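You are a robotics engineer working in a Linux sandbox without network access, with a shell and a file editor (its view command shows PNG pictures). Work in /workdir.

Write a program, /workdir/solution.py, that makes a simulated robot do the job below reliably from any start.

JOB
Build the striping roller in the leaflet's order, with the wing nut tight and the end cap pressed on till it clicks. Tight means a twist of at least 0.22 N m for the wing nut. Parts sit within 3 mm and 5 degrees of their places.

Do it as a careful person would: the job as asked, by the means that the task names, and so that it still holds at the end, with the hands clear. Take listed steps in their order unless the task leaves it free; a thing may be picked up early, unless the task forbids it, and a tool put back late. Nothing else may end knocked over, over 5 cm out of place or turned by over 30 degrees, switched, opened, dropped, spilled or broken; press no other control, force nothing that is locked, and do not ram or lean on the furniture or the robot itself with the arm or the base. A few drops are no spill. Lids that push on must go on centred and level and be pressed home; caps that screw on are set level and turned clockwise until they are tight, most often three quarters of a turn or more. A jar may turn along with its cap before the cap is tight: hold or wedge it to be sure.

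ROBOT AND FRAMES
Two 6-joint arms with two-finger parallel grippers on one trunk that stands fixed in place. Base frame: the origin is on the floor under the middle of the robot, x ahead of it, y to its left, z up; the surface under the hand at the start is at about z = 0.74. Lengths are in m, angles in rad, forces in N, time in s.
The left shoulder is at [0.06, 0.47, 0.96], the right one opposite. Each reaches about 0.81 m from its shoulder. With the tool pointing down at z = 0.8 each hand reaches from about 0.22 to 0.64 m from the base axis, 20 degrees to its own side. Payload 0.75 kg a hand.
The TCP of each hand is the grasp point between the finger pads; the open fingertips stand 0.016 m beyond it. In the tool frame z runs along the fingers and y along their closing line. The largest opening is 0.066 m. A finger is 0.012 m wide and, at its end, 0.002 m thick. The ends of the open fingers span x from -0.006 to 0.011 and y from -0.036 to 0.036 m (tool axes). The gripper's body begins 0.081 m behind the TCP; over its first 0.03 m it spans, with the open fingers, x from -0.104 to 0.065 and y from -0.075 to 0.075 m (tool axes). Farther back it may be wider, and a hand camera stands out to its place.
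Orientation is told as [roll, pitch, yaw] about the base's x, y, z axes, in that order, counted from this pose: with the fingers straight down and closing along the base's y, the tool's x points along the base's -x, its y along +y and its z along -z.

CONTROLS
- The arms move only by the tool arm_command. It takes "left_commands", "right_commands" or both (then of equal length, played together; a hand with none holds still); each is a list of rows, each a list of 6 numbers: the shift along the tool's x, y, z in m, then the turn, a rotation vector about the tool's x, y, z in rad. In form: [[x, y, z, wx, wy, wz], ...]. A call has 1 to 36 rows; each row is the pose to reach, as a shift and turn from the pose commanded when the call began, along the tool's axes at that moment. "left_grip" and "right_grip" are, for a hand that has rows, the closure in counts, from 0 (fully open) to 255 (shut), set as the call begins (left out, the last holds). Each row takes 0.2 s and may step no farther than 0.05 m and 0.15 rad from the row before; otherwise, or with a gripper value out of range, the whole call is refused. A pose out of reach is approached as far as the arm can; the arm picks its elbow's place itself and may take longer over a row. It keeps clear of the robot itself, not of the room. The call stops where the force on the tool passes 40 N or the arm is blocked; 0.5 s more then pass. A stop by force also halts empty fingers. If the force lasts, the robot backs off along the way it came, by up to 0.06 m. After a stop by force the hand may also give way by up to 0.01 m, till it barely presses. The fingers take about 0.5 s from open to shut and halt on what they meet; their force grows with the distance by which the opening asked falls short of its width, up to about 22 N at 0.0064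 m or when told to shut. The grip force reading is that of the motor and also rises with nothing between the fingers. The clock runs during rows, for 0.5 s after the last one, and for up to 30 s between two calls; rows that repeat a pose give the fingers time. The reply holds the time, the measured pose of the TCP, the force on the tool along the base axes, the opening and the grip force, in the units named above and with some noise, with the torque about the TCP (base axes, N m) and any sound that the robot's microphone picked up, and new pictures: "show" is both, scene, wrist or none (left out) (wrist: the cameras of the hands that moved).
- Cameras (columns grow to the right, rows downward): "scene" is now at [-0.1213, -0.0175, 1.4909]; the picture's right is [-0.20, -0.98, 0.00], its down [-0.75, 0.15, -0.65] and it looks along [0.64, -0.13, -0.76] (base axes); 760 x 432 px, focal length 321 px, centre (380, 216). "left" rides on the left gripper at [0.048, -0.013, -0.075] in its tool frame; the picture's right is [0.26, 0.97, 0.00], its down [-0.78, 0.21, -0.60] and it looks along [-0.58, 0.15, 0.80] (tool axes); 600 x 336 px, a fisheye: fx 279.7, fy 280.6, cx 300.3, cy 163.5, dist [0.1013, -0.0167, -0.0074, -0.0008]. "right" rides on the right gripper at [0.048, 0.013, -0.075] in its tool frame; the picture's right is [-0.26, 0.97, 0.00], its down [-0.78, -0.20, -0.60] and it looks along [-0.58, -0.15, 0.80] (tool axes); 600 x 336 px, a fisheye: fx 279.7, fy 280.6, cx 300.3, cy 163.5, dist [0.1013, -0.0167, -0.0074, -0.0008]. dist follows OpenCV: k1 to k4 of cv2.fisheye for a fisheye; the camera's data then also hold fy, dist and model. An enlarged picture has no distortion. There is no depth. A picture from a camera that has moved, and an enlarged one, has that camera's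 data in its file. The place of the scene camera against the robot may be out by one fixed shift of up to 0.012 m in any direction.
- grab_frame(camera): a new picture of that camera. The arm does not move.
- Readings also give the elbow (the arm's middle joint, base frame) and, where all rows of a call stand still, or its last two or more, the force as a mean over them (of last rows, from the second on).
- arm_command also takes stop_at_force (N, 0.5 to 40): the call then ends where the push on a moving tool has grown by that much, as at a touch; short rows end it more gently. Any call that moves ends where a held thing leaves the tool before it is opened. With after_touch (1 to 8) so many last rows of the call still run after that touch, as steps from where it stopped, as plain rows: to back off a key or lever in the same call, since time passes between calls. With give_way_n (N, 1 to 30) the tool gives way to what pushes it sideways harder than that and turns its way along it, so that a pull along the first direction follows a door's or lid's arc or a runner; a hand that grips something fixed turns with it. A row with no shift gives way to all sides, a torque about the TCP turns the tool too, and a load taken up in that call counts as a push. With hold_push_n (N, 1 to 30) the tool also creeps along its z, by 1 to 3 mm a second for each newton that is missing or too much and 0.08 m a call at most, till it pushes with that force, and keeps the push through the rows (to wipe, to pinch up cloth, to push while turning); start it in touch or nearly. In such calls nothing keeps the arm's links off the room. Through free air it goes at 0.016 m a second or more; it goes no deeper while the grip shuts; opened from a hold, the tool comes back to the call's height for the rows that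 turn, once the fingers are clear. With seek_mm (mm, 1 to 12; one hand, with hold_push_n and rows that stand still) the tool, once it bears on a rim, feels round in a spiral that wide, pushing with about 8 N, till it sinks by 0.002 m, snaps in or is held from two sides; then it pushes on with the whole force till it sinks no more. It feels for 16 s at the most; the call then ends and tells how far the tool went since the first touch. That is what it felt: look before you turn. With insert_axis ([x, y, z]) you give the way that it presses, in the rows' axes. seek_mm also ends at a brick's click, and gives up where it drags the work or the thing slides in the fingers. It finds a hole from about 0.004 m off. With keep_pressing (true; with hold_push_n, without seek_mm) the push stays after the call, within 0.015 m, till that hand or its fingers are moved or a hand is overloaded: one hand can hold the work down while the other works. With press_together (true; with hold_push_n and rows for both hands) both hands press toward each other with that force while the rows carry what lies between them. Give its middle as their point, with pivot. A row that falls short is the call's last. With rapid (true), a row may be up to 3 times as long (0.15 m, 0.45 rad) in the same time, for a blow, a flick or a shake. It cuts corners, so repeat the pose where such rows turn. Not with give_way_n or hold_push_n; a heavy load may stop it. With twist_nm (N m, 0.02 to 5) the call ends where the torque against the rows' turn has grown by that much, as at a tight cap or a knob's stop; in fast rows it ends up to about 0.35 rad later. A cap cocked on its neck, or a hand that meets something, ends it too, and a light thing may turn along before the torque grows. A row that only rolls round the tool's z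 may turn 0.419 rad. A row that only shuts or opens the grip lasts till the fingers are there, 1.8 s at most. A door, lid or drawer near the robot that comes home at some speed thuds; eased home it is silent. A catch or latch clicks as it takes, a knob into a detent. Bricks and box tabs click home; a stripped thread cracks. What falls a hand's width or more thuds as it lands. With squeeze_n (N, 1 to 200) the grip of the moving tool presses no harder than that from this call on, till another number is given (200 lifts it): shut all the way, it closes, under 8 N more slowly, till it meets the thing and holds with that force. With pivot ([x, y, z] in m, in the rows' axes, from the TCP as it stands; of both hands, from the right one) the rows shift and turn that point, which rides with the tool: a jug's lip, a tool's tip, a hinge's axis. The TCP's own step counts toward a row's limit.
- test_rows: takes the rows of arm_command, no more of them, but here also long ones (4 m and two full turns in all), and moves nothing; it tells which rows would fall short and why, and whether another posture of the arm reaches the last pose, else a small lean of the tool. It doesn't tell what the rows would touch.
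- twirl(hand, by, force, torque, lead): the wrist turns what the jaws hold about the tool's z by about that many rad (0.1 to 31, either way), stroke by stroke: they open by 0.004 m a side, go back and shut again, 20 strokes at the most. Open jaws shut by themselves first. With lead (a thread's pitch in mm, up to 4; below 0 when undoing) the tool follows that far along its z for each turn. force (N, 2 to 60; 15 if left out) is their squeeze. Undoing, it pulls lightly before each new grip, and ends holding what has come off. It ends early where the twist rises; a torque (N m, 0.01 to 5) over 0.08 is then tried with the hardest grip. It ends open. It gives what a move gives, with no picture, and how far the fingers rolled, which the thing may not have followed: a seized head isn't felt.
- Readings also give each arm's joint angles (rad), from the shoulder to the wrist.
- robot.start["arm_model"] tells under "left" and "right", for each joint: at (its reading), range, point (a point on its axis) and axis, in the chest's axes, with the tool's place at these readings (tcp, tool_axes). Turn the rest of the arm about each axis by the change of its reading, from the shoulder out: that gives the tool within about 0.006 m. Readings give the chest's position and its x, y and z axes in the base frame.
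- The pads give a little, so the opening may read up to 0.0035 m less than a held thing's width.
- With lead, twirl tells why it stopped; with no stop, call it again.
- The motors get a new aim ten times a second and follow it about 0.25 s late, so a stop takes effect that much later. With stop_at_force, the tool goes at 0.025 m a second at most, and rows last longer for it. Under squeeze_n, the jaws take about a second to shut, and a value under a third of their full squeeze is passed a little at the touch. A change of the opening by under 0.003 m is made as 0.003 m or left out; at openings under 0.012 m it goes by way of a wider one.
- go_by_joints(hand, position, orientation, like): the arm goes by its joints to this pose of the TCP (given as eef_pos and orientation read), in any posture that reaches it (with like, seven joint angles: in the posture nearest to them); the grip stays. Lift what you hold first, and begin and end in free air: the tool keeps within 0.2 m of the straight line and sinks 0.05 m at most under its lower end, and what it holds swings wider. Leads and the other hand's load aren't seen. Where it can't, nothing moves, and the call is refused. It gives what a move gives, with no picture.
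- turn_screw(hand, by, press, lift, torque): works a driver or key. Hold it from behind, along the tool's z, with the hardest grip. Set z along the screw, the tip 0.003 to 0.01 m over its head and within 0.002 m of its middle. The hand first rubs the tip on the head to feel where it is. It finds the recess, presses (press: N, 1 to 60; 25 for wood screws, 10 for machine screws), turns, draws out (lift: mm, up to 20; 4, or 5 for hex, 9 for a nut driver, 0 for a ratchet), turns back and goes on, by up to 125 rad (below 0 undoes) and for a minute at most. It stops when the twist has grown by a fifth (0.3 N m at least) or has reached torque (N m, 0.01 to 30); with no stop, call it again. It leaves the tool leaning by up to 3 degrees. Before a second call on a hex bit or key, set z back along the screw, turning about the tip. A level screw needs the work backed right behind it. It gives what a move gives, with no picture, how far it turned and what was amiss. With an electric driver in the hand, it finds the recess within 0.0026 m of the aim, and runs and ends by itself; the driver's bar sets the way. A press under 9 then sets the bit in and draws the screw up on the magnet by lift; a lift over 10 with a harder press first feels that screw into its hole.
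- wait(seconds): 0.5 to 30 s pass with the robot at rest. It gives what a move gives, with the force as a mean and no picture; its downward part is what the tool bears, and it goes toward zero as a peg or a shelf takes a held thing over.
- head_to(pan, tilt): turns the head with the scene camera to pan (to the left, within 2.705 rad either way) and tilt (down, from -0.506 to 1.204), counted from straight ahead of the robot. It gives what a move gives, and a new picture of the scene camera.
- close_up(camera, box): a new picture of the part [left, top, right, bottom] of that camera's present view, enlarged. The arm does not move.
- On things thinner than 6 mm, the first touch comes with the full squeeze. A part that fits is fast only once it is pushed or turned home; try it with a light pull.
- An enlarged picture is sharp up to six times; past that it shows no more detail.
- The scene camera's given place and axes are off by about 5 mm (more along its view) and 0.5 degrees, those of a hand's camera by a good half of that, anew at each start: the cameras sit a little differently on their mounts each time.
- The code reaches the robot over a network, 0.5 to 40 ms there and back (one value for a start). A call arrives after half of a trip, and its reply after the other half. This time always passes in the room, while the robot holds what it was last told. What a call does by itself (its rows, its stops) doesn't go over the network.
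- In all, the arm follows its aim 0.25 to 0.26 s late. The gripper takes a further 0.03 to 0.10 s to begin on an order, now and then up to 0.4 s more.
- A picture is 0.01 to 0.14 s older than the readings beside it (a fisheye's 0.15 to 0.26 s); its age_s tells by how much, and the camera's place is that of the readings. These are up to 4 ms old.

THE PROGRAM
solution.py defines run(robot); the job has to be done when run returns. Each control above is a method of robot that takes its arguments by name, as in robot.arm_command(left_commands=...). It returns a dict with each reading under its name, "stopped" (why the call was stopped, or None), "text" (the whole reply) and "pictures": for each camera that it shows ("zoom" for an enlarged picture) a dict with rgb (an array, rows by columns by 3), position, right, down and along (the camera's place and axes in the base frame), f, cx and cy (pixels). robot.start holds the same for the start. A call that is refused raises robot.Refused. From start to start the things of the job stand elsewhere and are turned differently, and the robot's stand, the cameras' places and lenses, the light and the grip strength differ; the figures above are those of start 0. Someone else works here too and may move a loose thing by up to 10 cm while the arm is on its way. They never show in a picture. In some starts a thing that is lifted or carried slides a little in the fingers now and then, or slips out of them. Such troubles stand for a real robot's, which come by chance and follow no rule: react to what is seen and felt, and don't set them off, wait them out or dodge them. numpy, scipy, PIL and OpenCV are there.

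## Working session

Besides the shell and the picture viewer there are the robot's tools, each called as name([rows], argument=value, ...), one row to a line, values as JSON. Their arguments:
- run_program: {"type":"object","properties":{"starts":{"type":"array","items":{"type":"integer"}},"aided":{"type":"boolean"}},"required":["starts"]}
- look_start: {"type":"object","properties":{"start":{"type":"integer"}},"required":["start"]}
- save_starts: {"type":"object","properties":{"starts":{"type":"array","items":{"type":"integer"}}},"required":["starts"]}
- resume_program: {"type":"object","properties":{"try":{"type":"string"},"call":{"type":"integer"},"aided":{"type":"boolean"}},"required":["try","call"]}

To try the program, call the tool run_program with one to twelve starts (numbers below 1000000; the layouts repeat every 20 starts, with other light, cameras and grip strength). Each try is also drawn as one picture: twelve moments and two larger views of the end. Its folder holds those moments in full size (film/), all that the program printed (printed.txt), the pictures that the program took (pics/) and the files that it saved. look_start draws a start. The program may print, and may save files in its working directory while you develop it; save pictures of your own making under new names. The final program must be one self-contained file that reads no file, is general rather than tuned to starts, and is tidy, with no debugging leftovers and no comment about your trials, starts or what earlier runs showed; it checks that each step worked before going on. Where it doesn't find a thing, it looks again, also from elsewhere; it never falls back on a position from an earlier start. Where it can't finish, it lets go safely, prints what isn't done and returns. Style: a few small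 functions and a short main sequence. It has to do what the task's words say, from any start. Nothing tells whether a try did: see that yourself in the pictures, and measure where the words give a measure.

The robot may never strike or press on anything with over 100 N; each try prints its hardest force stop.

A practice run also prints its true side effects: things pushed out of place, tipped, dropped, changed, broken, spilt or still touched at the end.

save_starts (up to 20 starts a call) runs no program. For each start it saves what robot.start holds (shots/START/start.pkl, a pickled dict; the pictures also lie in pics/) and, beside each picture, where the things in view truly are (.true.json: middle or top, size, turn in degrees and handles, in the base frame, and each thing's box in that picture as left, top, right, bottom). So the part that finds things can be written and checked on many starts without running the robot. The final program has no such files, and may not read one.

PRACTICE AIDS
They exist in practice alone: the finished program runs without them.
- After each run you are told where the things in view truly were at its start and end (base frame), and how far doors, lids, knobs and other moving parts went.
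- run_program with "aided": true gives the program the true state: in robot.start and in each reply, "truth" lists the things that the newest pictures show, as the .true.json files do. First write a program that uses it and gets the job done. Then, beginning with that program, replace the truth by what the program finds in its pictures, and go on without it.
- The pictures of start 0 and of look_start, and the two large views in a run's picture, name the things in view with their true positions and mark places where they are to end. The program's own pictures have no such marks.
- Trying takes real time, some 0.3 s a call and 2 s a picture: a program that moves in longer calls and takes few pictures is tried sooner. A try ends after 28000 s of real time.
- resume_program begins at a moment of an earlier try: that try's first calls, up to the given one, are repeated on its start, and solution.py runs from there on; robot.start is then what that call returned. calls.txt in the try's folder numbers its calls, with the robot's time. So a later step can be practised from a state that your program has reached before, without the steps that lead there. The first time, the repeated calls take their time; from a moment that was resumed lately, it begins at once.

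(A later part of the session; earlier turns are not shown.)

```bash
cd /workdir; cat src/c_scene.py src/d_arm.py
```

```text
# ------------------------------------------------------------------------------ the scene camera

CELL = 0.002  # size of a pixel in the plan of the table
PLAN = np.dstack(np.meshgrid(np.arange(0.05, 0.95, CELL), np.arange(-0.6, 0.6, CELL), indexing="ij"))
TINT = np.float32([[0.33, 0.33, 0.33], [2.0, -2.0, 0], [0, 1.6, -1.6]]).T  # makes hue count more than shade
HEAD_POSES = [(0.0, 0.8), (0.0, 1.05), (0.35, 0.85), (-0.35, 0.85)]  # pan and tilt in rad
Thing = namedtuple("Thing", "name at radius height score")


def plan_of(view):
    """The picture laid onto the board's plane, the colours of its ground, and where the board is."""
    pixels = view.pixel(np.dstack([PLAN, np.full(PLAN.shape[:2], BOARD_Z)]))
    plan, shown = view.sample(view.sharp, pixels), view.shows(pixels)
    ground = cv2.medianBlur(np.uint8(100 * (plan - 3.3)), 51) / np.float32(100) + np.float32(3.305)
    wood = cv2.blur((2 * ground[..., 0] - ground[..., 2]) * shown, (61, 61))
    seed = np.unravel_index(wood.argmax(), wood.shape)
    alike = np.uint8(shown & (np.linalg.norm((ground - ground[seed]) @ TINT, axis=2) < 0.33))
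    regions = cv2.connectedComponents(cv2.erode(alike, np.ones((7, 7))))[1]
    board = cv2.fillConvexPoly(0 * alike, cv2.convexHull(cv2.findNonZero(np.uint8(regions == regions[seed]))), 1)
    return np.where(shown[..., None], plan, ground) @ TINT, ground @ TINT, board > 0


def slant_at(view, at):
    """How far the plan shifts a point here for each metre of its height."""
    return (at[:2] - view.eye[:2]) / (view.eye[2] - BOARD_Z)


def sprite(strokes):
    """A small plan painted with round strokes (from, to, radius, colour), and the area that counts."""
    half = int(max(np.abs([a, b]).max() + radius for a, b, radius, _ in strokes) / CELL) + 4
    grid = np.dstack(np.mgrid[-half:half + 1, -half:half + 1]) * CELL
    image, area = np.zeros((*grid.shape[:2], 3)), np.zeros(grid.shape[:2])
    for a, b, radius, colour in strokes:
        depth = radius - distance_to(grid, a, b)
        image += np.clip(0.5 + depth / CELL, 0, 1)[..., None] * (colour @ TINT - image)
        area = np.maximum(area, depth > -0.007)
    return cv2.GaussianBlur(np.float32(image), (0, 0), 0.6), np.float32(area)


def best_match(plan, cell, sprites):
    """How well (0 to 1), where near this cell and by which sprite the plan is matched best."""
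    found = []
    for index, (image, area) in enumerate(sprites):
        size = len(image) + 20
        patch = cv2.getRectSubPix(plan, (size, size), (float(cell[1]), float(cell[0])))
        overlap, own = cv2.matchTemplate(patch, image, cv2.TM_CCORR), (image ** 2).sum()
        there = cv2.matchTemplate((patch ** 2).sum(axis=2), area, cv2.TM_CCORR)
        gain = np.clip(overlap / own, 0.7, 1.4)
        _, score, _, (j, i) = cv2.minMaxLoc(2 * gain * overlap / (there + gain ** 2 * own))
        found.append((score, PLAN[tuple(cell)] + CELL * np.array([i - 10, j - 10]), index))
    return max(found, key=lambda match: match[0])


def part_sprites(name, slant):
    """How the part may look in the plan, about its middle."""
    part = PARTS[name]
    top = part.height / 2 * slant
    strokes = [(-top, top, part.radius, np.array(part.colour) - 0.25), (top, top, part.radius, part.colour)]
    if name.endswith("ring"):
        strokes.append((top, top, 0.0114, WHITE))
    if name != "end cap":
        strokes.append((top, top, 0.0042, HOLE))
    if name != "wing nut":
        return [sprite(strokes)]
    wings = [0.017 * np.array([np.cos(a), np.sin(a)]) for a in np.radians(np.arange(0, 180, 20))]
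    return [sprite([(top - w, top + w, 0.004, part.colour)] + strokes) for w in wings]


def find_parts(view, frame):
    """What may be loose parts on the board. A place can have several names; all but the best count less."""
    plan, ground, board = plan_of(view)
    plan -= ground
    for piece in frame:
        shade = piece.at[:2], piece.at[:2] + piece.height * slant_at(view, piece.at)
        board &= distance_to(PLAN, *shade) > piece.radius + 0.012
    unusual = cv2.GaussianBlur(np.linalg.norm(plan, axis=2), (0, 0), 5)
    things = []
    for cell in np.argwhere(board & (unusual > 0.08) & (unusual == cv2.dilate(unusual, np.ones((7, 7))))):
        slant = slant_at(view, PLAN[tuple(cell)])
        for name, part in PARTS.items():
            score, at, _ = best_match(plan, cell, part_sprites(name, slant))
            things.append(Thing(name, np.r_[at - part.height / 2 * slant, BOARD_Z], part.radius, part.height, score))
    rivals = [max(other.score for other in things if overlap(thing, other)) for thing in things]
    things = [thing._replace(score=thing.score - 0.2 * (thing.score < best)) for thing, best in zip(things, rivals)]
    return [thing for thing in things if thing.score > 0.3]


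def overlap(one, other):
    return np.linalg.norm(one.at - other.at) < max(one.radius, other.radius) + 0.012


def find_frame(view):
    """The frame as a row of upright pieces, the axle first; empty if it is not seen."""
    plan, _, board = plan_of(view)
    plan -= np.median(plan[board], axis=0)
    near = cv2.dilate(np.uint8(board), np.ones((41, 41)))
    green = cv2.GaussianBlur(np.exp(-((plan - GREEN @ TINT) ** 2).sum(axis=2) / 0.2), (0, 0), 12) * near
    ways = [np.array([np.cos(a), np.sin(a)]) for a in np.radians(np.arange(0, 180, 5))]
    score, at, way = best_match(plan, np.unravel_index(green.argmax(), green.shape),
                                [sprite([(-0.05 * w, 0.05 * w, 0.016, GREEN)]) for w in ways])
    handle = np.r_[at - HANDLE_HEIGHT * slant_at(view, at), BOARD_Z + AXLE_HEIGHT]
    around = np.array([(x, y, 0) for x in range(-20, 21) for y in range(-20, 21)]) / 1000
    ends = np.vstack([handle + np.r_[side * HANDLE_TO_AXLE * ways[way], 0] + around for side in (-1, 1)])
    axle = view.search(Turned(4, (-1000 * AXLE_LENGTH, 0)), ends, [np.eye(3)], keep=1)[0]
    if score < 0.4 or axle.score < 0.4:
        return []
    foot, toward = axle.at - AXLE_HEIGHT * UP, unit(handle - axle.at)
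    return [Thing("axle", foot, 0.025, AXLE_HEIGHT, axle.score)] + [
        Thing("handle", foot + d * toward, 0.02, HANDLE_HEIGHT + 0.02, score) for d in np.arange(0.03, 0.19, 0.025)]


# ------------------------------------------------------------------------------------------ arms

DOWN = np.diag([-1.0, 1.0, -1.0])  # the tool's axes at zero roll, pitch and yaw
JOINTS = [0, 1, 3, 4, 5, 6]  # the readings that belong to real joints
SIDEWAYS = [0, 3, 5]  # the joints that take the tool out of the arm's upright plane
SOFTNESS = np.array([2.7, 2.7, 2.7, 8, 8, 8]) / 1000  # rad per N m
OPEN, SHUT = 0, 255


def aim(azimuth, tilt, roll=0):
    """Tool axes for fingers that lean outward along azimuth."""
    return turn(np.radians(azimuth) * UP) @ turn([0, -np.radians(tilt), 0]) @ DOWN @ turn(np.radians(roll) * UP)


class Linkage:
    """The geometry of one arm. Joint angles q are in rad."""

    def __init__(self, start, side):
        model, chest = start["arm_model"][side], np.array(start["chest position"])
        self.rest, self.points, self.axes = (np.array(model[key])[JOINTS] for key in ("at", "point", "axis"))
        self.points, self.axes = self.points + chest, unit(self.axes)
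        self.tcp = model["tcp"] + chest
        self.tool = Rotation.from_matrix(np.transpose(model["tool_axes"])).as_matrix()

    def forward(self, q):
        """The tool's place and axes, then the joints' places and axes."""
        rotation, shift, points, axes = np.eye(3), np.zeros(3), [], []
        for point, axis, step in zip(self.points, self.axes, turn(self.axes * (q - self.rest)[:, None])):
            points.append(rotation @ point + shift)
            axes.append(rotation @ axis)
            shift, rotation = shift + rotation @ (point - step @ point), rotation @ step
        return rotation @ self.tcp + shift, rotation @ self.tool, np.array(points), np.array(axes)

    def jacobian(self, q):
        at, _, points, axes = self.forward(q)
        return np.vstack([np.cross(axes, at - points).T, axes.T])

    def inverse(self, at, axes, q, upright=True):
        """The joint angles near q for this pose; upright keeps the forearm from rolling."""
        free = np.array([1, 1, 1, not upright, 1, 1])
        q, weights = q * free, np.repeat([1, 0.2], 3)
        for _ in range(60):
            here, facing = self.forward(q)[:2]
            error = weights * np.r_[at - here, rotvec(axes @ facing.T)]
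            slopes = weights[:, None] * self.jacobian(q) * free
            step = np.linalg.solve(slopes.T @ slopes + 1e-7 * np.eye(6), slopes.T @ error)
            q = q + step / max(1, np.abs(step).max() / 0.3)
            if np.abs(step).max() < 1e-5:
                break
        if np.abs(error).max() > 0.001 or q[2] < 0.25:
            raise Hitch("a place is out of reach")
        return q

    def order_for(self, q, lag):
        """What to command so that the soft joints come to rest at q; lag is the sign of their last move."""
        tcp, _, points, axes = self.forward(q)
        shoulder, elbow, wrist = points[[1, 2, 4]]
        masses = [(0.79, 0.3 * shoulder + 0.7 * elbow), (0.74, (elbow + wrist) / 2), (0.115, wrist),
                  (0.65, (wrist + tcp) / 2)]
        upper, lower = (sum(np.cross(at - points[j], -9.81 * kg * UP) @ axes[j] for kg, at in masses[j - 1:])
                        for j in (1, 2))
        sag = np.array([0, 4 + 2.17 * upper, 2.6 * lower, 0, 1.5, 0])
        friction = np.array([2 + 0.2 * upper, 3.5 + 1.65 * upper, 2.2 * lower, 0, 2.5, 0])
        return q + (friction * lag - sag) / 1000


class Arm:
    """Moves one arm so that its readings end up where they are wanted."""

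    def __init__(self, robot, side):
        self.robot, self.side, self.linkage = robot, side, Linkage(robot.start, side)
        self.shoulder = self.linkage.points[1]
        self.read(robot.start)
        self.goal, self.sent = self.at, (self.at, self.axes)
        self.order, self.lag, self.tilt, self.roll = self.q, np.zeros(6), 0, 0
        self.clicked = False

    def read(self, reply):
        self.at, self.width = np.array(reply[self.side + "_eef_pos"]), reply[self.side + "_gripper_width"]
        self.axes = Rotation.from_euler("xyz", reply[self.side + "_orientation"]).as_matrix() @ DOWN
        self.torque = np.array(reply[self.side + "_wrist_torque"])
        q = np.array(reply[self.side + "_joint angles"])[JOINTS]
        slopes = self.linkage.jacobian(q)[:3]
        error = self.at - self.linkage.forward(q)[0]
        self.q = q + np.linalg.solve(slopes.T @ slopes + 1e-3 * np.eye(6), slopes.T @ error)

    def call(self, control, **arguments):
        try:
            reply = getattr(self.robot, control)(**arguments)
        except self.robot.Refused as refusal:
            raise Hitch(f"a move was refused ({refusal})") from None
        self.read(reply)
        self.clicked |= bool(re.search("heard:.*(click|snap)", reply["text"]))
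        if reply["stopped"] or "out of reach" in reply["text"]:
            self.sent = self.at, self.axes
            raise Stop(reply["stopped"] or "a move fell short")

    def distance(self, at):
        return np.hypot(*(at - self.shoulder)[:2])

    def outward(self, at):
        return unit((at - self.shoulder) * [1, 1, 0])

    def azimuth(self, at):
        return heading(at - self.shoulder)

    def solve(self, at, tilt, roll, q):
        return self.linkage.inverse(at, aim(self.azimuth(at), tilt, roll), q)

    def send(self, poses, grip=None, **options):
        """Commands these poses in rows of a lawful length."""
        rows = [self.sent]
        for at, axes in poses:
            before, facing = rows[-1]
            spin = rotvec(facing.T @ axes)
            count = int(max(np.linalg.norm(at - before) / 0.048, np.linalg.norm(spin) / 0.145)) + 1
            rows += [(before + t * (at - before), facing @ turn(t * spin)) for t in np.arange(1, count + 1) / count]
        if grip is not None:
            options[self.side + "_grip"] = grip
        for first in range(1, len(rows), 36):
            (before, facing), batch = self.sent, rows[first:first + 36]
            options[self.side + "_commands"] = [np.r_[(at - before) @ facing, rotvec(facing.T @ axes)].tolist()
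                                                for at, axes in batch]
            self.call("arm_command", **options)
            self.sent = batch[-1]

    def play(self, path, planar=False, pause=0, **options):
        """Goes through these joint angles after a pause of some rows; planar allows no move sideways."""
        q, lag, orders = self.q, self.lag, []
        for goal in path:
            before, lag = lag, np.clip(lag + (goal - q) / 0.0007, -1, 1)
            if not orders and np.abs(lag - before)[1:3].max() > 0.5:
                orders.append(self.linkage.order_for(q, lag))
            q = goal
            orders.append(self.linkage.order_for(q, lag))
        orders = np.array(orders + orders[-1:])
        if planar:
            orders[:, SIDEWAYS], lag[0] = self.order[SIDEWAYS], self.lag[0]
        self.order, self.lag = orders[-1], lag
        self.send([self.sent] * pause + [self.linkage.forward(order)[:2] for order in orders], **options)

    def line(self, at, tilt=None, roll=None, step=0.03, **options):
        """Goes straight to this place and eases in."""
        start = np.r_[self.at, self.tilt, self.roll]
        end = np.r_[at, self.tilt if tilt is None else tilt, self.roll if roll is None else roll]
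        length = np.linalg.norm(at - self.at)
        count = int(max(length / step, np.abs(end - start)[3:].max() / 6)) + 1
        rows = [*range(1, count), *([count - 0.4, count - 0.1] if length / count > 0.004 else []), count]
        path = [self.q]
        for row in rows:
            pose = start + (end - start) * row / count
            path.append(self.solve(pose[:3], *pose[3:], path[-1]))
        self.goal, self.tilt, self.roll = end[:3], *end[3:]
        self.play(path[1:], **options)

    def nudge(self, shift, **options):
        self.line(self.goal + shift, **options)

    def jump(self, q):
        """Goes to these joint angles, whatever was commanded before."""
        self.lag = np.sign(q - self.q)
        self.order, like = self.linkage.order_for(q, self.lag), np.zeros(7)
        like[JOINTS] = self.order
        at, axes = self.linkage.forward(self.order)[:2]
        angles = Rotation.from_matrix(axes @ DOWN).as_euler("xyz")
        self.call("go_by_joints", hand=self.side, position=at.tolist(), orientation=angles.tolist(), like=like.tolist())
        self.goal, self.sent = self.at, (at, axes)

    def jump_to(self, at, tilt=TILT):
        swing = np.radians(self.azimuth(at)) * self.linkage.axes[0, 2]
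        self.jump(self.solve(at, tilt, 0, np.array([swing, 0.4, 1.5, 0, 0.6, 0])))
        self.goal, self.tilt, self.roll = at, tilt, 0

    def settle(self, at):
        """Comes to within a millimetre of this place: first from above in the arm's plane, then sideways."""
        out, self.goal = self.outward(at), at
        for attempt in range(8):
            error = at - self.at
            if abs(error @ out) < 0.0007 and abs(error[2]) < 0.002:
                break
            self.goal = self.goal + 0.4 * (attempt > 0) * (error @ out * out + error[2] * UP)
            self.play([self.solve(self.goal + h * UP, self.tilt, self.roll, self.q) for h in (0.004, 0.002, 0.0006, 0)],
                      planar=True)
        for _ in range(12):
            error = np.radians(self.azimuth(at) - self.azimuth(self.at)) * self.linkage.axes[0, 2]
            if abs(error) * self.distance(at) < 0.0005:
                break
            way = np.sign(error)
            self.order[0] += way * max(0.6 * abs(error), 0.0006) + (way - self.lag[0]) * 0.0012
            self.lag[0] = way
            self.send([self.linkage.forward(self.order)[:2]])

    def push(self, force):
        """Leads the soft joints beyond their last order, so that the tool presses with about this force."""
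        order = self.order + SOFTNESS * (force @ self.linkage.jacobian(self.q)[:3])
        before, (at, axes) = self.sent[0], self.linkage.forward(order)[:2]
        self.send([(before + t * (at - before), axes) for t in (0.33, 0.67, 1, 1)])

    def grip(self, closure):
        self.send([self.sent] * 4, grip=closure)
```

```bash
cd /workdir; cat src/e_hand.py src/f_fetch.py
```

```text
# ----------------------------------------------------------------------------------------- hands

class Hand(Arm):
    """An arm with its camera. All places are as this arm's own readings and pictures give them."""

    def __init__(self, robot, side):
        super().__init__(robot, side)
        self.camera = robot.start["pictures"][side]
        self.mount = (self.camera["position"] - self.at) @ self.axes
        self.lens = np.array([self.camera[key] for key in ("right", "down", "along")]) @ self.axes
        self.corner = np.array([0.005, 0, 0.016])  # the middle between the fingers' lower corners, in tool axes
        self.home = self.shoulder + [0.36, -0.03 * np.sign(self.shoulder[1]), 0.04]
        self.axle = None  # the fit of the axle's tip
        self.load = None  # the fit of the held part, in tool axes
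        self.post = None  # from where it watches the axle
        self.source = None  # where the held part was taken: place, tilt and roll

    @property
    def tip(self):
        return self.at + self.axes @ self.corner

    @property
    def held(self):
        return Fit(self.load.score, self.at + self.axes @ self.load.at, self.axes @ self.load.axes)

    @property
    def threaded(self):
        """Whether the held part is on the axle."""
        x, y, z = (self.held.at - self.axle.at) @ self.axle.axes
        return self.clicked or z < -0.003 and np.hypot(x, y) < min(0.005, -0.6 * z)

    def hold(self, fit):
        self.load = Fit(fit.score, (fit.at - self.at) @ self.axes, self.axes.T @ fit.axes)

    def travel(self, at, tilt=TILT, roll=0, height=CARRY_Z):
        """Goes up to this height, over and down to this place."""
        attitude = (TILT, 0) if self.load is None else (self.tilt, self.roll)
        if self.at[2] < height - 0.015:
            self.line(np.r_[self.at[:2], height], *attitude, step=0.04)
        if at[2] < height:
            self.line(np.r_[at[:2], height], *attitude, step=0.045)
        self.line(at, tilt, roll, step=0.04)

    def park(self):
        if np.linalg.norm(self.goal - self.home) > 0.001:
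            self.travel(self.home)

    def view(self, at, half):
        """An enlarged picture that shows at least half around this place."""
        x, y, z = sight = self.lens @ ((at - self.at) @ self.axes - self.mount)
        camera, size = self.camera, np.array(self.camera["rgb"].shape[1::-1])
        angle = np.arctan2(np.hypot(x, y), z)
        angle *= np.polyval(np.r_[camera["dist"][::-1], 1], angle ** 2)
        middle = np.array([camera["cx"], camera["cy"]]) + camera["f"] * angle * unit(np.array([x, y]))
        reach = np.clip(camera["f"] * half / np.linalg.norm(sight), 50, size[1] / 2)
        middle = np.clip(middle, reach, size - reach)
        box = np.r_[middle - reach, middle + reach].tolist()
        return View(self.robot.close_up(camera=self.side, box=box)["pictures"]["zoom"])

    def find(self, name, guess, *searches, **options):
        """Looks for a part near this fit, in one search after the other; each has a reach and a lean in rad."""
        part, fits = PARTS[name], []
        for within, lean in searches:
            view = self.view(guess.at + 0.005 * UP, 1.3 * span_of(name) + within + 0.004)
            spins = (0,) if name != "wing nut" else range(-84, 85, 12) if lean > 0.06 else (-12, 0, 12)
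            fit = view.locate(part.shape, guess.at, guess.axes, within, leans={-lean, 0, lean}, spins=spins, **options)
            fits.append(fit if within < 0.015 or view.coloured_as(part, fit) else fit._replace(score=0))
            if fits[-1].score > 0.6:
                break
        return max(fits, key=score_of)

    def find_fingers(self):
        """Measures where the open fingers end, against the camera; tells whether they were seen."""
        view = self.view(self.tip, 0.05)
        steps = np.arange(-0.009, 0.0091, 0.001)
        places = self.tip + np.stack(np.meshgrid(steps, steps, steps), axis=-1).reshape(-1, 3) @ self.axes.T
        fit = view.best(FINGERS, places, [self.axes], stiffness=0.3)
        if fit.score > 0.55:
            self.corner = (fit.at - self.at) @ self.axes
        return fit.score > 0.55

    def in_fingers(self, points):
        """Whether points, in the held part's axes, lie in one of the fingers."""
        x, y, z = np.moveaxis(self.load.at + points @ self.load.axes.T - self.corner, -1, 0)
        y = np.abs(y) - self.width / 2
        return (z < 0.0025) & (x < 0.002 - 0.09 * z) & (x > 0.38 * z - 0.012) & (y > -0.001) & (y < 0.005 - 0.65 * z)

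    def attitude(self, direction, wanted):
        """The tilt and roll that turn a direction, which rides with the tool, to the wanted one."""
        spin, out = np.degrees(np.cross(direction, wanted)), self.outward(self.at)
        return self.tilt - spin @ np.cross(UP, out), self.roll + spin @ out / np.sin(np.radians(self.tilt))

    def bring(self, point, target, attitude=None):
        """Brings a point that rides with the tool to the target."""
        tilt, roll = attitude or (self.tilt, self.roll)
        self.line(target - aim(self.azimuth(target), tilt, roll) @ ((point - self.at) @ self.axes), tilt, roll)

    def grips(self, name):
        return -0.004 < self.width - 2 * PARTS[name].radius < 0.002


def first_look(hand, thing, tilt):
    """Hovers over a thing that the scene camera has named, and finds it with the hand's camera."""
    hand.travel(thing.at + 0.075 * UP - 0.085 * np.sin(np.radians(tilt)) * hand.outward(thing.at), tilt)
    fit = hand.find(thing.name, Fit(0, thing.at, np.eye(3)), (0.028, 0.07), (0.042, 0.07))
    if fit.score < 0.55 or fit.axes[2, 2] < 0.96:
        raise Hitch(f"the {thing.name} was not found", thing)
    return fit


def pick(hand, thing, tilt=TILT):
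    """Takes a part, low on its sides; returns how far it lay from where the scene camera had it."""
    fit = first_look(hand, thing, tilt)
    shift, lean = np.clip(fit.at - thing.at, -0.022, 0.022), np.radians(tilt)
    if tilt == STEEP:
        hand.line(hand.at, tilt, wrap(hand.azimuth(fit.at) - heading(fit.axes[:, 0])), grip=110)
    lift = max(0.003 if tilt == STEEP else 0.0015, thing.height / 2 - 0.005, 0.004 * (thing.name == "end cap"))

    def grasp():
        return fit.at + lift * fit.axes[:, 2] + 0.005 * np.cos(2 * lean) * hand.axes[:, 0]

    for gap, *searches in ((0.035, (0.015, 0), (0.035, 0.05)), (0.014, (0.008, 0), (0.015, 0.05)), (0, (0.008, 0))):
        for _ in range(3):
            level = hand.attitude(hand.axes @ [-np.sin(lean), 0, -np.cos(lean)], fit.axes[:, 2])
            hand.bring(hand.tip, grasp() + gap * fit.axes[:, 2], level if gap and tilt != STEEP else None)
            before, closer = fit, hand.find(thing.name, fit, *searches)
            if closer.score > 0.55:
                fit = closer
            elif closer.score < (0.42 if gap else 0.3):
                raise Hitch(f"the {thing.name} is no longer seen where it was", thing)
            if np.linalg.norm(fit.at - before.at) < 0.012:
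                break
    for _ in range(2):
        if np.abs(grasp() - hand.tip).max() > 0.0012:
            hand.nudge(0.7 * (grasp() - hand.tip))
    hand.grip(SHUT)
    hand.hold(fit._replace(at=fit.at + (hand.tip - fit.at) @ hand.axes[:, 1] * hand.axes[:, 1]))
    hand.source, hand.clicked = (hand.at, hand.tilt, hand.roll), False
    if not hand.grips(thing.name):
        raise Hitch(f"the grip on the {thing.name} is wrong", thing)
    hand.line(hand.at + 0.05 * UP)
    check_load(hand, thing.name)
    return shift


def check_load(hand, name):
    """Looks how the part lies in the fingers."""
    fit = hand.find(name, hand.held, (0.004, 0.05), (0.012, 0.2))
    if fit.score < 0.5 or not hand.grips(name):
        raise Hitch(f"the {name} has slipped")
    hand.hold(fit)


def put(hand, at, tilt, roll, height=CARRY_Z):
    """Lowers the held part until the board bears it, near this place of the TCP, and lets go."""
    hand.travel(at + 0.02 * UP, tilt, roll, height)
    for _ in range(12):
        hand.nudge(-0.004 * UP)
        if hand.at[2] - hand.goal[2] > 0.004:
            break
    hand.line(hand.at)
    hand.grip(OPEN)
    hand.load = None
    hand.line(hand.at + 0.07 * UP)


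def back_off(hand):
    """Rises and draws back from wherever the hand is, and knows its commanded pose again."""
    back = -hand.outward(hand.at)
    with suppress(Stop):
        hand.send([(hand.sent[0] + rise * UP + (rise - 0.015) * back, hand.sent[1]) for rise in (0.015, 0.03, 0.045)])
    at = hand.at + 0.03 * (back + UP)
    hand.jump_to(np.r_[at[:2], np.clip(at[2], BOARD_Z + 0.1, CARRY_Z + 0.02)], hand.tilt)


def recover(hand):
    """Gets clear after a hitch. What is held goes back, unless it lies on the board or is on the axle."""
    if hand.load is None or hand.width < 0.002 or hand.at[2] < hand.source[0][2] + 0.006 or hand.threaded:
        hand.load = None
        hand.grip(OPEN)
    if np.linalg.norm(hand.at - hand.home) > 0.02:
        back_off(hand)
    if hand.load is not None:
        put(hand, *hand.source)
    hand.park()


# -------------------------------------------------------------------------------- fetching parts

class Bench:
    """The two hands and what is known of the work."""

    def __init__(self, robot):
        self.robot, self.head = robot, None
        self.left, self.right = self.hands = Hand(robot, "left"), Hand(robot, "right")
        self.frame = []  # its pieces, as the scene camera has them
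        self.spots = []  # places that surely lie on the board
        self.misses = []  # things that the scene camera named and no hand found
        self.tips = []  # heights of the axle's tip, as the right hand has measured them
        self.bare = AXLE_LENGTH  # how much of the axle is still free

    def views(self):
        """Pictures of the board with the hands out of the way, from one head pose after the other."""
        for hand in self.hands:
            hand.park()
        height, width = self.robot.start["pictures"]["scene"]["rgb"].shape[:2]
        for pose in HEAD_POSES:
            if pose != self.head:
                self.robot.head_to(pan=pose[0], tilt=pose[1])
                self.head = pose
            box = [0.25 * width, 0.25 * height, 0.75 * width, 0.75 * height]
            yield View(self.robot.close_up(camera="scene", box=box)["pictures"]["zoom"])


def room(hand, at, obstacles):
    """How far the fingers and the leaning gripper stay from the obstacles when they grip here."""
    at, out = at[:2], hand.outward(at)[:2]
    jaw, gaps = 0.036 * np.array([-out[1], out[0]]), []
    for thing in obstacles:
        gaps.append(distance_to(thing.at[:2], at - jaw, at + jaw) - thing.radius - 0.008)
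        if thing.height > 0.02:
            body = at - max(0, 0.115 - thing.height) * out, at - (0.09 + thing.height) * out
            gaps.append(distance_to(thing.at[:2], *body) - thing.radius - min(0.06, 0.03 + thing.height / 3))
    return min(gaps)


def free_spot(bench, obstacles, left_reach=0.64):
    """A clear place on the board at which both hands can grip."""
    def merit(at):
        clear = min(np.linalg.norm(at - thing.at) - thing.radius - 0.025 for thing in obstacles)
        beyond = max(0, bench.left.distance(at) - left_reach, bench.right.distance(at) - 0.65)
        gaps = [room(hand, at, obstacles) for hand in bench.hands]
        return min(0.03, clear, *gaps) - 2 * beyond - 0.02 * abs(bench.right.distance(at) - 0.58)

    return max(bench.spots, key=merit)


def find_axle(hand, guess, stands):
    """Closes in on the axle's tip over these stands, each given as how far short of it and over it."""
    fit, within, leans = Fit(0, guess, np.eye(3)), 0.045, np.arange(-0.15, 0.16, 0.03)
    for short, over in stands:
        for aside in (0, 0.01, -0.01, 0.02):
            hand.post = fit.at - short * hand.outward(guess) + (over + aside) * UP
            hand.travel(hand.post, height=0)
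            view = hand.view(fit.at - 0.02 * UP, within + 0.025)
            found, sure = view.locate_axle(fit.at, fit.axes, within, leans, 0.06)
            if found.score > (0.55 if sure else 0.7 if aside == 0.02 else 1):
                break
        else:
            raise Hitch("the axle was not found")
        fit, within, leans = found, 0.02, (-0.03, 0, 0.03)
    hand.axle = fit


def prepare(bench):
    """Finds the frame and the board; then each hand finds its own fingers and the axle."""
    for hand in bench.hands:
        hand.jump_to(hand.home)
    for view in bench.views():
        bench.frame = find_frame(view)
        things = [thing for thing in find_parts(view, bench.frame) if thing.score > 0.66]
        if bench.frame and len(things) > 5:
            break
    else:
        raise Hitch("the frame and the parts were not found")
    hull = cv2.convexHull(np.float32([thing.at[:2] for thing in things + bench.frame[:1]]))
    bench.spots = [np.r_[at, BOARD_Z] for at in PLAN[::6, ::6].reshape(-1, 2)
                   if cv2.pointPolygonTest(hull, tuple(at), False) >= 0]
    spot = free_spot(bench, things + bench.frame)
    for hand, stands in zip(bench.hands, ([(0.15, 0.02), (0.15, 0.04)], [(0.14, 0.02), (0.07, 0.02), (0.02, 0.02)])):
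        for reach in (0.52, 0.49, 0.55, 0.46):
            hand.travel(spot + (reach - hand.distance(spot)) * hand.outward(spot) + 0.125 * UP, tilt=0)
            if hand.find_fingers():
                break
        else:
            raise Hitch(f"the {hand.side} camera did not find its fingers")
        hand.line(np.r_[hand.at[:2], CARRY_Z], TILT)
        find_axle(hand, bench.frame[0].at + AXLE_HEIGHT * UP, stands)
        hand.park()


def choose(bench, name, favoured):
    """The part of this name that is best to take, the hand for it, and what else stands on the board."""
    options = []
    for view in bench.views():
        things = find_parts(view, bench.frame)
        for thing in (thing for thing in things if thing.name == name):
            others = [other for other in things if other.score > 0.5 and not overlap(thing, other)] + bench.frame
            doubt = 8 * max(0, 0.72 - thing.score) + 4 * sum(overlap(thing, miss) for miss in bench.misses)
            for hand in bench.hands:
                reach = hand.distance(thing.at)
                effort = (hand is not favoured) + 1.5 * (reach > 0.69) + 1.5 * (room(hand, thing.at, others) < 0)
                if reach < 0.73:
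                    options.append((doubt + effort + reach / 2, doubt, thing, hand, others))
        if any(option[1] < 1 for option in options):
            break
    if not options:
        raise Hitch(f"no {name} was seen within reach")
    return min(options, key=lambda option: option[0])[2:]


def pass_on(bench, hand, thing, others, shift):
    """Sets the held part down where both hands reach it; from a steep grip, with the wings along the right arm."""
    spot, roll = free_spot(bench, others, 0.56 if thing.name == "wing nut" else 0.64), hand.roll
    if hand.tilt == STEEP:
        wings = heading(hand.held.axes[:, 0]) + hand.azimuth(spot) - hand.azimuth(hand.at)
        roll = wrap(roll + wings - bench.right.azimuth(spot) + 8)
    low = all(room(hand, at, bench.frame) > 0.01 for at in np.linspace(thing.at, spot, 12))
    at = spot + shift - aim(hand.azimuth(spot), hand.tilt, roll) @ hand.load.at
    put(hand, at, hand.tilt, roll, at[2] + 0.05 if low else CARRY_Z)


def fetch(bench, name):
    """Gets a part of this name into the right hand; the wing nut is first laid so that its hub can be gripped."""
    ready = name != "wing nut"
    for _ in range(4):
        thing, hand, others = choose(bench, name, bench.right if ready else bench.left)
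        steep = name == "wing nut" and hand is bench.left and hand.distance(thing.at) < 0.575
        shift = pick(hand, thing, STEEP if steep else TILT)
        bench.misses.clear()
        if ready and hand is bench.right:
            return
        pass_on(bench, hand, thing, others, shift)
        ready = ready or steep
    raise Hitch(f"the {name} did not get into the right hand's reach")
```

```bash
cd /workdir; cat src/g_mount.py src/h_nut.py src/i_run.py
```

```text
# -------------------------------------------------------------------------------- work at the axle

def watch(left, tilt=TILT, shown=0):
    """A view from the left hand's post that takes in the axle's top and this much more of it."""
    left.travel(left.post, tilt, height=0)
    return left.view(left.axle.at - shown / 2 * UP, 0.042 + 0.35 * shown)


def axle_in(view, axle, length, within):
    """The axle's tip within this of an earlier fit, and as far away; length is how much of it shows."""
    fit = view.locate(rod(length), axle.at, axle.axes, within, 0.002, stiffness=max(STIFF, 0.003 / length))
    at = view.eye + unit(fit.at - view.eye) * np.linalg.norm(axle.at - view.eye)
    return fit._replace(at=at) if fit.score > 0.55 else axle


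def seen_by_right(right, name, bare):
    """The held part and, sideways, what shows of the axle under it; also gives that side."""
    def in_part(points):
        x, y, z = np.moveaxis((axle.at + points @ axle.axes.T - held.at) @ held.axes, -1, 0)
        return (np.hypot(x, y) < part.radius + 0.001) & (z > -0.001) & (z < part.height + 0.001)

    part, axle = PARTS[name], right.axle
    view = right.view(right.held.at - 0.005 * UP, max(1.3 * span_of(name) + 0.008, 0.03))
    held = view.locate(part.shape, right.held.at, right.held.axes, 0.002)
    if held.score < 0.5 or not right.grips(name):
        check_load(right, name)
        held = right.held
    right.hold(held)
    shape = view.uncovered(rod(bare, with_tip=False), axle.at, axle.axes, in_part)
    if len(shape.points) >= 8:
        fit = view.locate(shape, axle.at, axle.axes, 0.005, 0.001, stiffness=STIFF if bare > 0.04 else 0.15)
        axle = fit if fit.score > 0.35 else axle
    side = unit(np.cross(axle.axes[:, 2], right.axle.at - view.eye))
    return held, axle._replace(at=right.axle.at + (axle.at - right.axle.at) @ side * side), side


def gauge(bench, name, backdrop):
    """By both hands' cameras: the way across to the axle, the gap over its tip, and the lean of the held part."""
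    left, right = bench.hands
    held, axle, side = seen_by_right(right, name, bench.bare)
    up, way = axle.axes[:, 2], axle.at - held.at
    to_left = turn(np.cross(up, left.axle.axes[:, 2]))
    view = left.view(left.axle.at, 0.042)
    axle2 = view.follow(backdrop, left.axle) if -way @ up > 0.002 else left.axle
    at, axes = axle2.at - to_left @ way, to_left @ held.axes
    shape = view.uncovered(PARTS[name].shape, at, axes, right.in_fingers)
    held2 = view.without(backdrop).locate(shape, at, axes, 0.006 if bench.tips else 0.012, 0.003, (-0.04, 0, 0.04))
    if held2.score < 0.3:
        raise Hitch(f"the {name} cannot be made out over the axle")
    side2 = unit(np.cross(axle2.axes[:, 2], axle2.at - view.eye))
    rise2, way2 = unit(np.cross(side2, axle2.at - view.eye)), axle2.at - held2.at
    way = np.linalg.solve([side, side2 @ to_left, rise2 @ to_left], [way @ side, way2 @ side2, way2 @ rise2])
    bench.tips.append((held.at + way)[2])
    stray = bench.tips[-1] - np.median(bench.tips[-5:])
    way -= (stray - np.clip(stray, -0.0015, 0.0015)) * up
    right.axle = axle._replace(at=held.at + way)
    leans = [(up - held.axes[:, 2]) @ side, (axle2.axes - held2.axes)[:, 2] @ side2, 0]
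    return way - way @ up * up, -way @ up, np.linalg.solve([side, side2 @ to_left, up], leans)


def thread(bench, name):
    """Lines the held part up over the axle and lowers it, again and again until it is seen to be on."""
    hand = bench.right
    hand.travel(hand.axle.at + 0.05 * UP, hand.tilt, hand.roll)
    check_load(hand, name)
    backdrop = watch(bench.left)
    bench.left.axle = axle_in(backdrop, bench.left.axle, min(bench.bare, 0.04), 0.007)
    hand.bring(hand.held.at, hand.axle.at + 0.014 * UP, hand.attitude(hand.held.axes[:, 2], hand.axle.axes[:, 2]))
    for _ in range(18):
        across, gap, lean = gauge(bench, name, backdrop)
        up = hand.axle.axes[:, 2]
        if hand.threaded:
            return
        if gap > 0.007 and np.linalg.norm(lean) > 0.025:
            hand.bring(hand.held.at, hand.held.at + across + (0.009 - gap) * up, hand.attitude(up, unit(up + lean)))
        else:
            hand.settle(hand.at + across + (0.0042 - gap) * up)
            if 0.0015 < gap < 0.008 and np.linalg.norm(across) < 0.003:
                hand.nudge(-0.012 * up, step=0.003, planar=True)
    raise Hitch(f"the {name} did not go onto the axle")


def start_nut(hand):
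    """Gives the held nut a first turn and opens; so it will get tight where its wings can be gripped."""
    up, path = hand.axle.axes[:, 2], []
    hand.nudge(((hand.axle.at - hand.held.at) @ up - 0.0135) * up, step=0.004)
    with suppress(Hitch):
        for spin in turn(-np.radians(np.arange(0, 37, 4))[:, None] * up):
            at = hand.held.at + spin @ (hand.at - hand.held.at)
            path.append(hand.linkage.inverse(at, spin @ hand.axes, (path or [hand.q])[-1], upright=False))
    hand.play(path)
    hand.grip(OPEN)
    hand.play(path[::-2] + path[:1])


def let_go(hand, name):
    """Slides the held part a little farther down the axle and lets it go."""
    if name == "wing nut":
        start_nut(hand)
    else:
        hand.nudge(-(0.005 if name == "end cap" else 0.01) * hand.axle.axes[:, 2], step=0.004)
        hand.grip(OPEN)
    hand.load = None
    hand.line(hand.at - 0.04 * hand.outward(hand.at) + 0.06 * UP)


def grip_again(hand, name, depth):
    """Grips a part that hangs on the axle with its foot this far under the tip."""
    hand.travel(hand.axle.at + 0.05 * UP)
    hand.bring(hand.tip, hand.axle.at + (PARTS[name].height / 2 - 0.004 - depth) * hand.axle.axes[:, 2])
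    hand.grip(SHUT)


def depth_on_axle(bench, name):
    """How far under the tip a part of this name is seen, over those that were there before; None if it is not."""
    part, left, found = PARTS[name], bench.left, []
    spins = range(0, 180, 10) if name == "wing nut" else (0,)
    for tilt, shown in [(TILT, min(bench.bare, 0.055)), (20, bench.bare)][:1 + (bench.bare > 0.06)]:
        view = watch(left, tilt, shown)
        axle = left.axle if tilt == TILT else axle_in(view, left.axle, bench.bare - part.height, 0.018)
        up = axle.axes[:, 2]
        side = unit(np.cross(up, axle.at - view.eye))
        places = np.array([axle.at - depth * up + aside * side for aside in np.arange(-0.005, 0.0051, 0.001)
                           for depth in np.arange(0, 0.012 if name == "end cap" else shown + 0.008, 0.001)])
        fit = view.best(part.shape, places, [axle.axes @ turn(np.radians(spin) * UP) for spin in spins], STIFF)
        found.append((fit.score, (axle.at - fit.at) @ up))
    score, depth = max(found)
    return depth if score > 0.47 else None


def mount(bench, name):
    """Puts one part on the axle, with new tries after a hitch, until it is seen to have slid down."""
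    trouble, depth = f"the {name} is not seen in its place", None
    enough = 0 if name in ("wing nut", "end cap") else min(0.05, 0.85 * bench.bare)
    for _ in range(8):
        under_way = depth is not None
        try:
            if under_way:
                grip_again(bench.right, name, depth)
            else:
                fetch(bench, name)
                under_way = True
                thread(bench, name)
            let_go(bench.right, name)
        except Hitch as hitch:
            trouble = hitch.args[0]
            bench.misses += hitch.args[1:]
            for hand in bench.hands:
                recover(hand)
        depth = depth_on_axle(bench, name) if under_way else None
        if depth is not None and depth > enough:
            bench.bare -= PARTS[name].height
            return
    raise Hitch(trouble)


def press_cap(hand):
    """Presses on the cap's top with the shut fingers, harder and harder, until it clicks."""
    up = hand.axle.axes[:, 2]
    for _ in range(3):
        if hand.clicked:
            return
        hand.travel(hand.axle.at + 0.05 * UP, hand.tilt, hand.roll)
        hand.bring(hand.tip, hand.axle.at + 0.018 * up)
        cap = hand.find("end cap", hand.axle._replace(at=hand.axle.at - 0.0075 * up), (0.006, 0), stiffness=STIFF)
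        if cap.score < 0.5:
            raise Hitch("the end cap is not seen on the axle")
        top = cap.at + PARTS["end cap"].height * up
        hand.grip(SHUT)
        hand.settle(hand.at + top + 0.004 * up - hand.tip)
        hand.nudge(-0.006 * up, step=0.003, planar=True)
        with suppress(Stop):
            for force in range(5, 61, 5):
                if not hand.clicked and (top - hand.tip) @ up < 0.008:
                    hand.push(-force * up)
        hand.line(hand.at + 0.03 * UP, planar=True)
        hand.grip(OPEN)
    if not hand.clicked:
        raise Hitch("the end cap did not click")


# ---------------------------------------------------------------------------------- the wing nut
# The hand cannot stand over the axle, so it turns the nut in strokes, swinging round it while it
# leans. Yaw and wings are angles from the arm's own direction, and a stroke lowers both.

LEAN, SWING = 50, 38  # the hand's tilt, and how far the arm can then yaw either way
TWIST = 0.3  # N m beyond the arm's own friction; 0.22 counts as tight


def axes_at(hand, at):
    up = hand.axle.axes[:, 2]
    side = unit(np.cross(up, hand.outward(at)))
    return np.c_[np.cross(side, up), side, up]


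def stance(hand, at, yaw, q):
    """Joint angles that set the fingertips on both sides of this point of the axle."""
    axes = axes_at(hand, at) @ aim(yaw, LEAN)
    return hand.linkage.inverse(at - axes @ hand.corner, axes, q, upright=False)


def sweep(hand, track, start, end, **options):
    """Swings from yaw to yaw, with the fingertips at the places that track gives for each."""
    path = [hand.q]
    for yaw in np.linspace(start, end, int(abs(end - start) / 8) + 2)[1:]:
        path.append(stance(hand, track(yaw), yaw, path[-1]))
    hand.play(path[1:], **options)


def see_nut(hand, at, within):
    """The place of the nut's foot, the angle of its wings, and its gap to the end disc."""
    axes, shape, disc = axes_at(hand, at), PARTS["wing nut"].shape, PARTS["end disc"]
    turns = [axes @ turn(np.radians(spin) * UP) for spin in range(0, 180, 5)]
    for least, within, layers in ((0.56, within, 3), (0.48, within + 0.004, 7)):
        view = hand.view(at + 0.004 * UP, 0.03 + within)
        places = view.lattice(at, within, within, layers)
        fits = sorted((view.search(shape, places, turns[i:i + 6], keep=1)[0] for i in range(0, 36, 6)), key=score_of)
        nut = max((view.refine(shape, fit, [STIFF, STIFF, FREE]) for fit in fits[-layers:]), key=score_of)
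        if nut.score > least:
            up = nut.axes[:, 2]
            under = view.best(disc.shape, nut.at - np.arange(0.006, 0.02, 0.0005)[:, None] * up, [nut.axes], STIFF)
            return nut.at, wrap(heading(nut.axes[:, 0] @ axes)), (nut.at - under.at) @ up - disc.height
    raise Hitch("the wing nut is not seen on the axle")


def yaw_to_grip(wings):
    """The yaw that starts the longest stroke, with the fingers either on the hub or on the wings' tips."""
    grips = ((wings, 15, 40), (wrap(wings + 90), 5, 12))
    return max(min(SWING, angle + ahead) for angle, ahead, behind in grips if angle - behind < SWING)


def learn_track(hand):
    """Where the nut's foot seems to be at each yaw, as the factors of a parabola."""
    up = hand.axle.axes[:, 2]
    hand.travel(hand.axle.at + 0.045 * UP, LEAN)
    hand.bring(hand.tip, hand.axle.at + 0.005 * up)
    middle = see_nut(hand, hand.axle.at - 0.022 * up, 0.01)[0]
    yaws, places = [0, -SWING, SWING], []
    for start, end in zip([0] + yaws, yaws):
        sweep(hand, lambda yaw: middle + 0.016 * up, start, end)
        places.append(see_nut(hand, middle, 0.012)[0])
    return np.polyfit(yaws, places, 2)


def turn_nut(hand):
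    """Turns the nut stroke by stroke until it stands on the disc and has twice borne the twist."""
    up, curve, lift = hand.axle.axes[:, 2], learn_track(hand), 0.006

    def foot(yaw):
        return np.array([yaw ** 2, yaw, 1]) @ curve

    def track(yaw):
        return foot(yaw) + lift * up

    yaw, goal, twists, firm, leeway = SWING, SWING, [], 0, 0.003
    for _ in range(75):
        sweep(hand, track, yaw, goal, grip=OPEN, pause=4 * (hand.width < 0.06))
        at, wings, gap = see_nut(hand, foot(goal), 0.004)
        curve[2] += (at - foot(goal)) * [0.3, 0.3, 1]
        low = 0.004 - (hand.tip - at) @ up
        yaw, goal, lift = goal, yaw_to_grip(wings), np.clip(lift + 0.5 * low, 0.002, 0.01)
        if not -8 < yaw - goal < 6 or abs(low) > leeway:
            leeway += 0.0007
            continue
        leeway = 0.003
        try:
            sweep(hand, track, yaw, -SWING, grip=SHUT, pause=4, twist_nm=TWIST + 0.2)
            twists.append(hand.torque @ up)
            tight = twists[-1] - np.percentile(twists + [0.15], 40) > TWIST
            yaw, goal = -SWING, yaw_to_grip(wrap(wings - SWING - yaw))
        except Stop as stop:
            hand.grip(OPEN)
            hand.send([(hand.sent[0] + 0.03 * UP, hand.sent[1])])
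            hand.jump(stance(hand, foot(0) + 0.035 * up, 0, hand.q))
            yaw, tight = 0, "torque" in stop.args[0]
        firm += tight and gap < 0.0015
        if firm == 2:
            return
    raise Hitch("the wing nut did not get tight")


def tighten(bench):
    bench.left.park()
    for last_try in (False, False, True):
        try:
            return turn_nut(bench.right)
        except Hitch:
            if last_try:
                raise
        finally:
            recover(bench.right)


# --------------------------------------------------------------------------------------- the job

def run(robot):
    bench, steps = Bench(robot), list(LEAFLET)
    try:
        prepare(bench)
        while steps:
            mount(bench, steps[0])
            if steps[0] == "wing nut":
                tighten(bench)
            if steps[0] == "end cap":
                press_cap(bench.right)
            steps.pop(0)
        print("The roller is built.")
    except Hitch as hitch:
        print(f"Not done: {', '.join(steps)}; {hitch.args[0]}.")
    for hand in bench.hands:
        try:
            recover(hand) if steps else hand.park()
        except Hitch:
            print(f"The {hand.side} hand could not be cleared.")
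```

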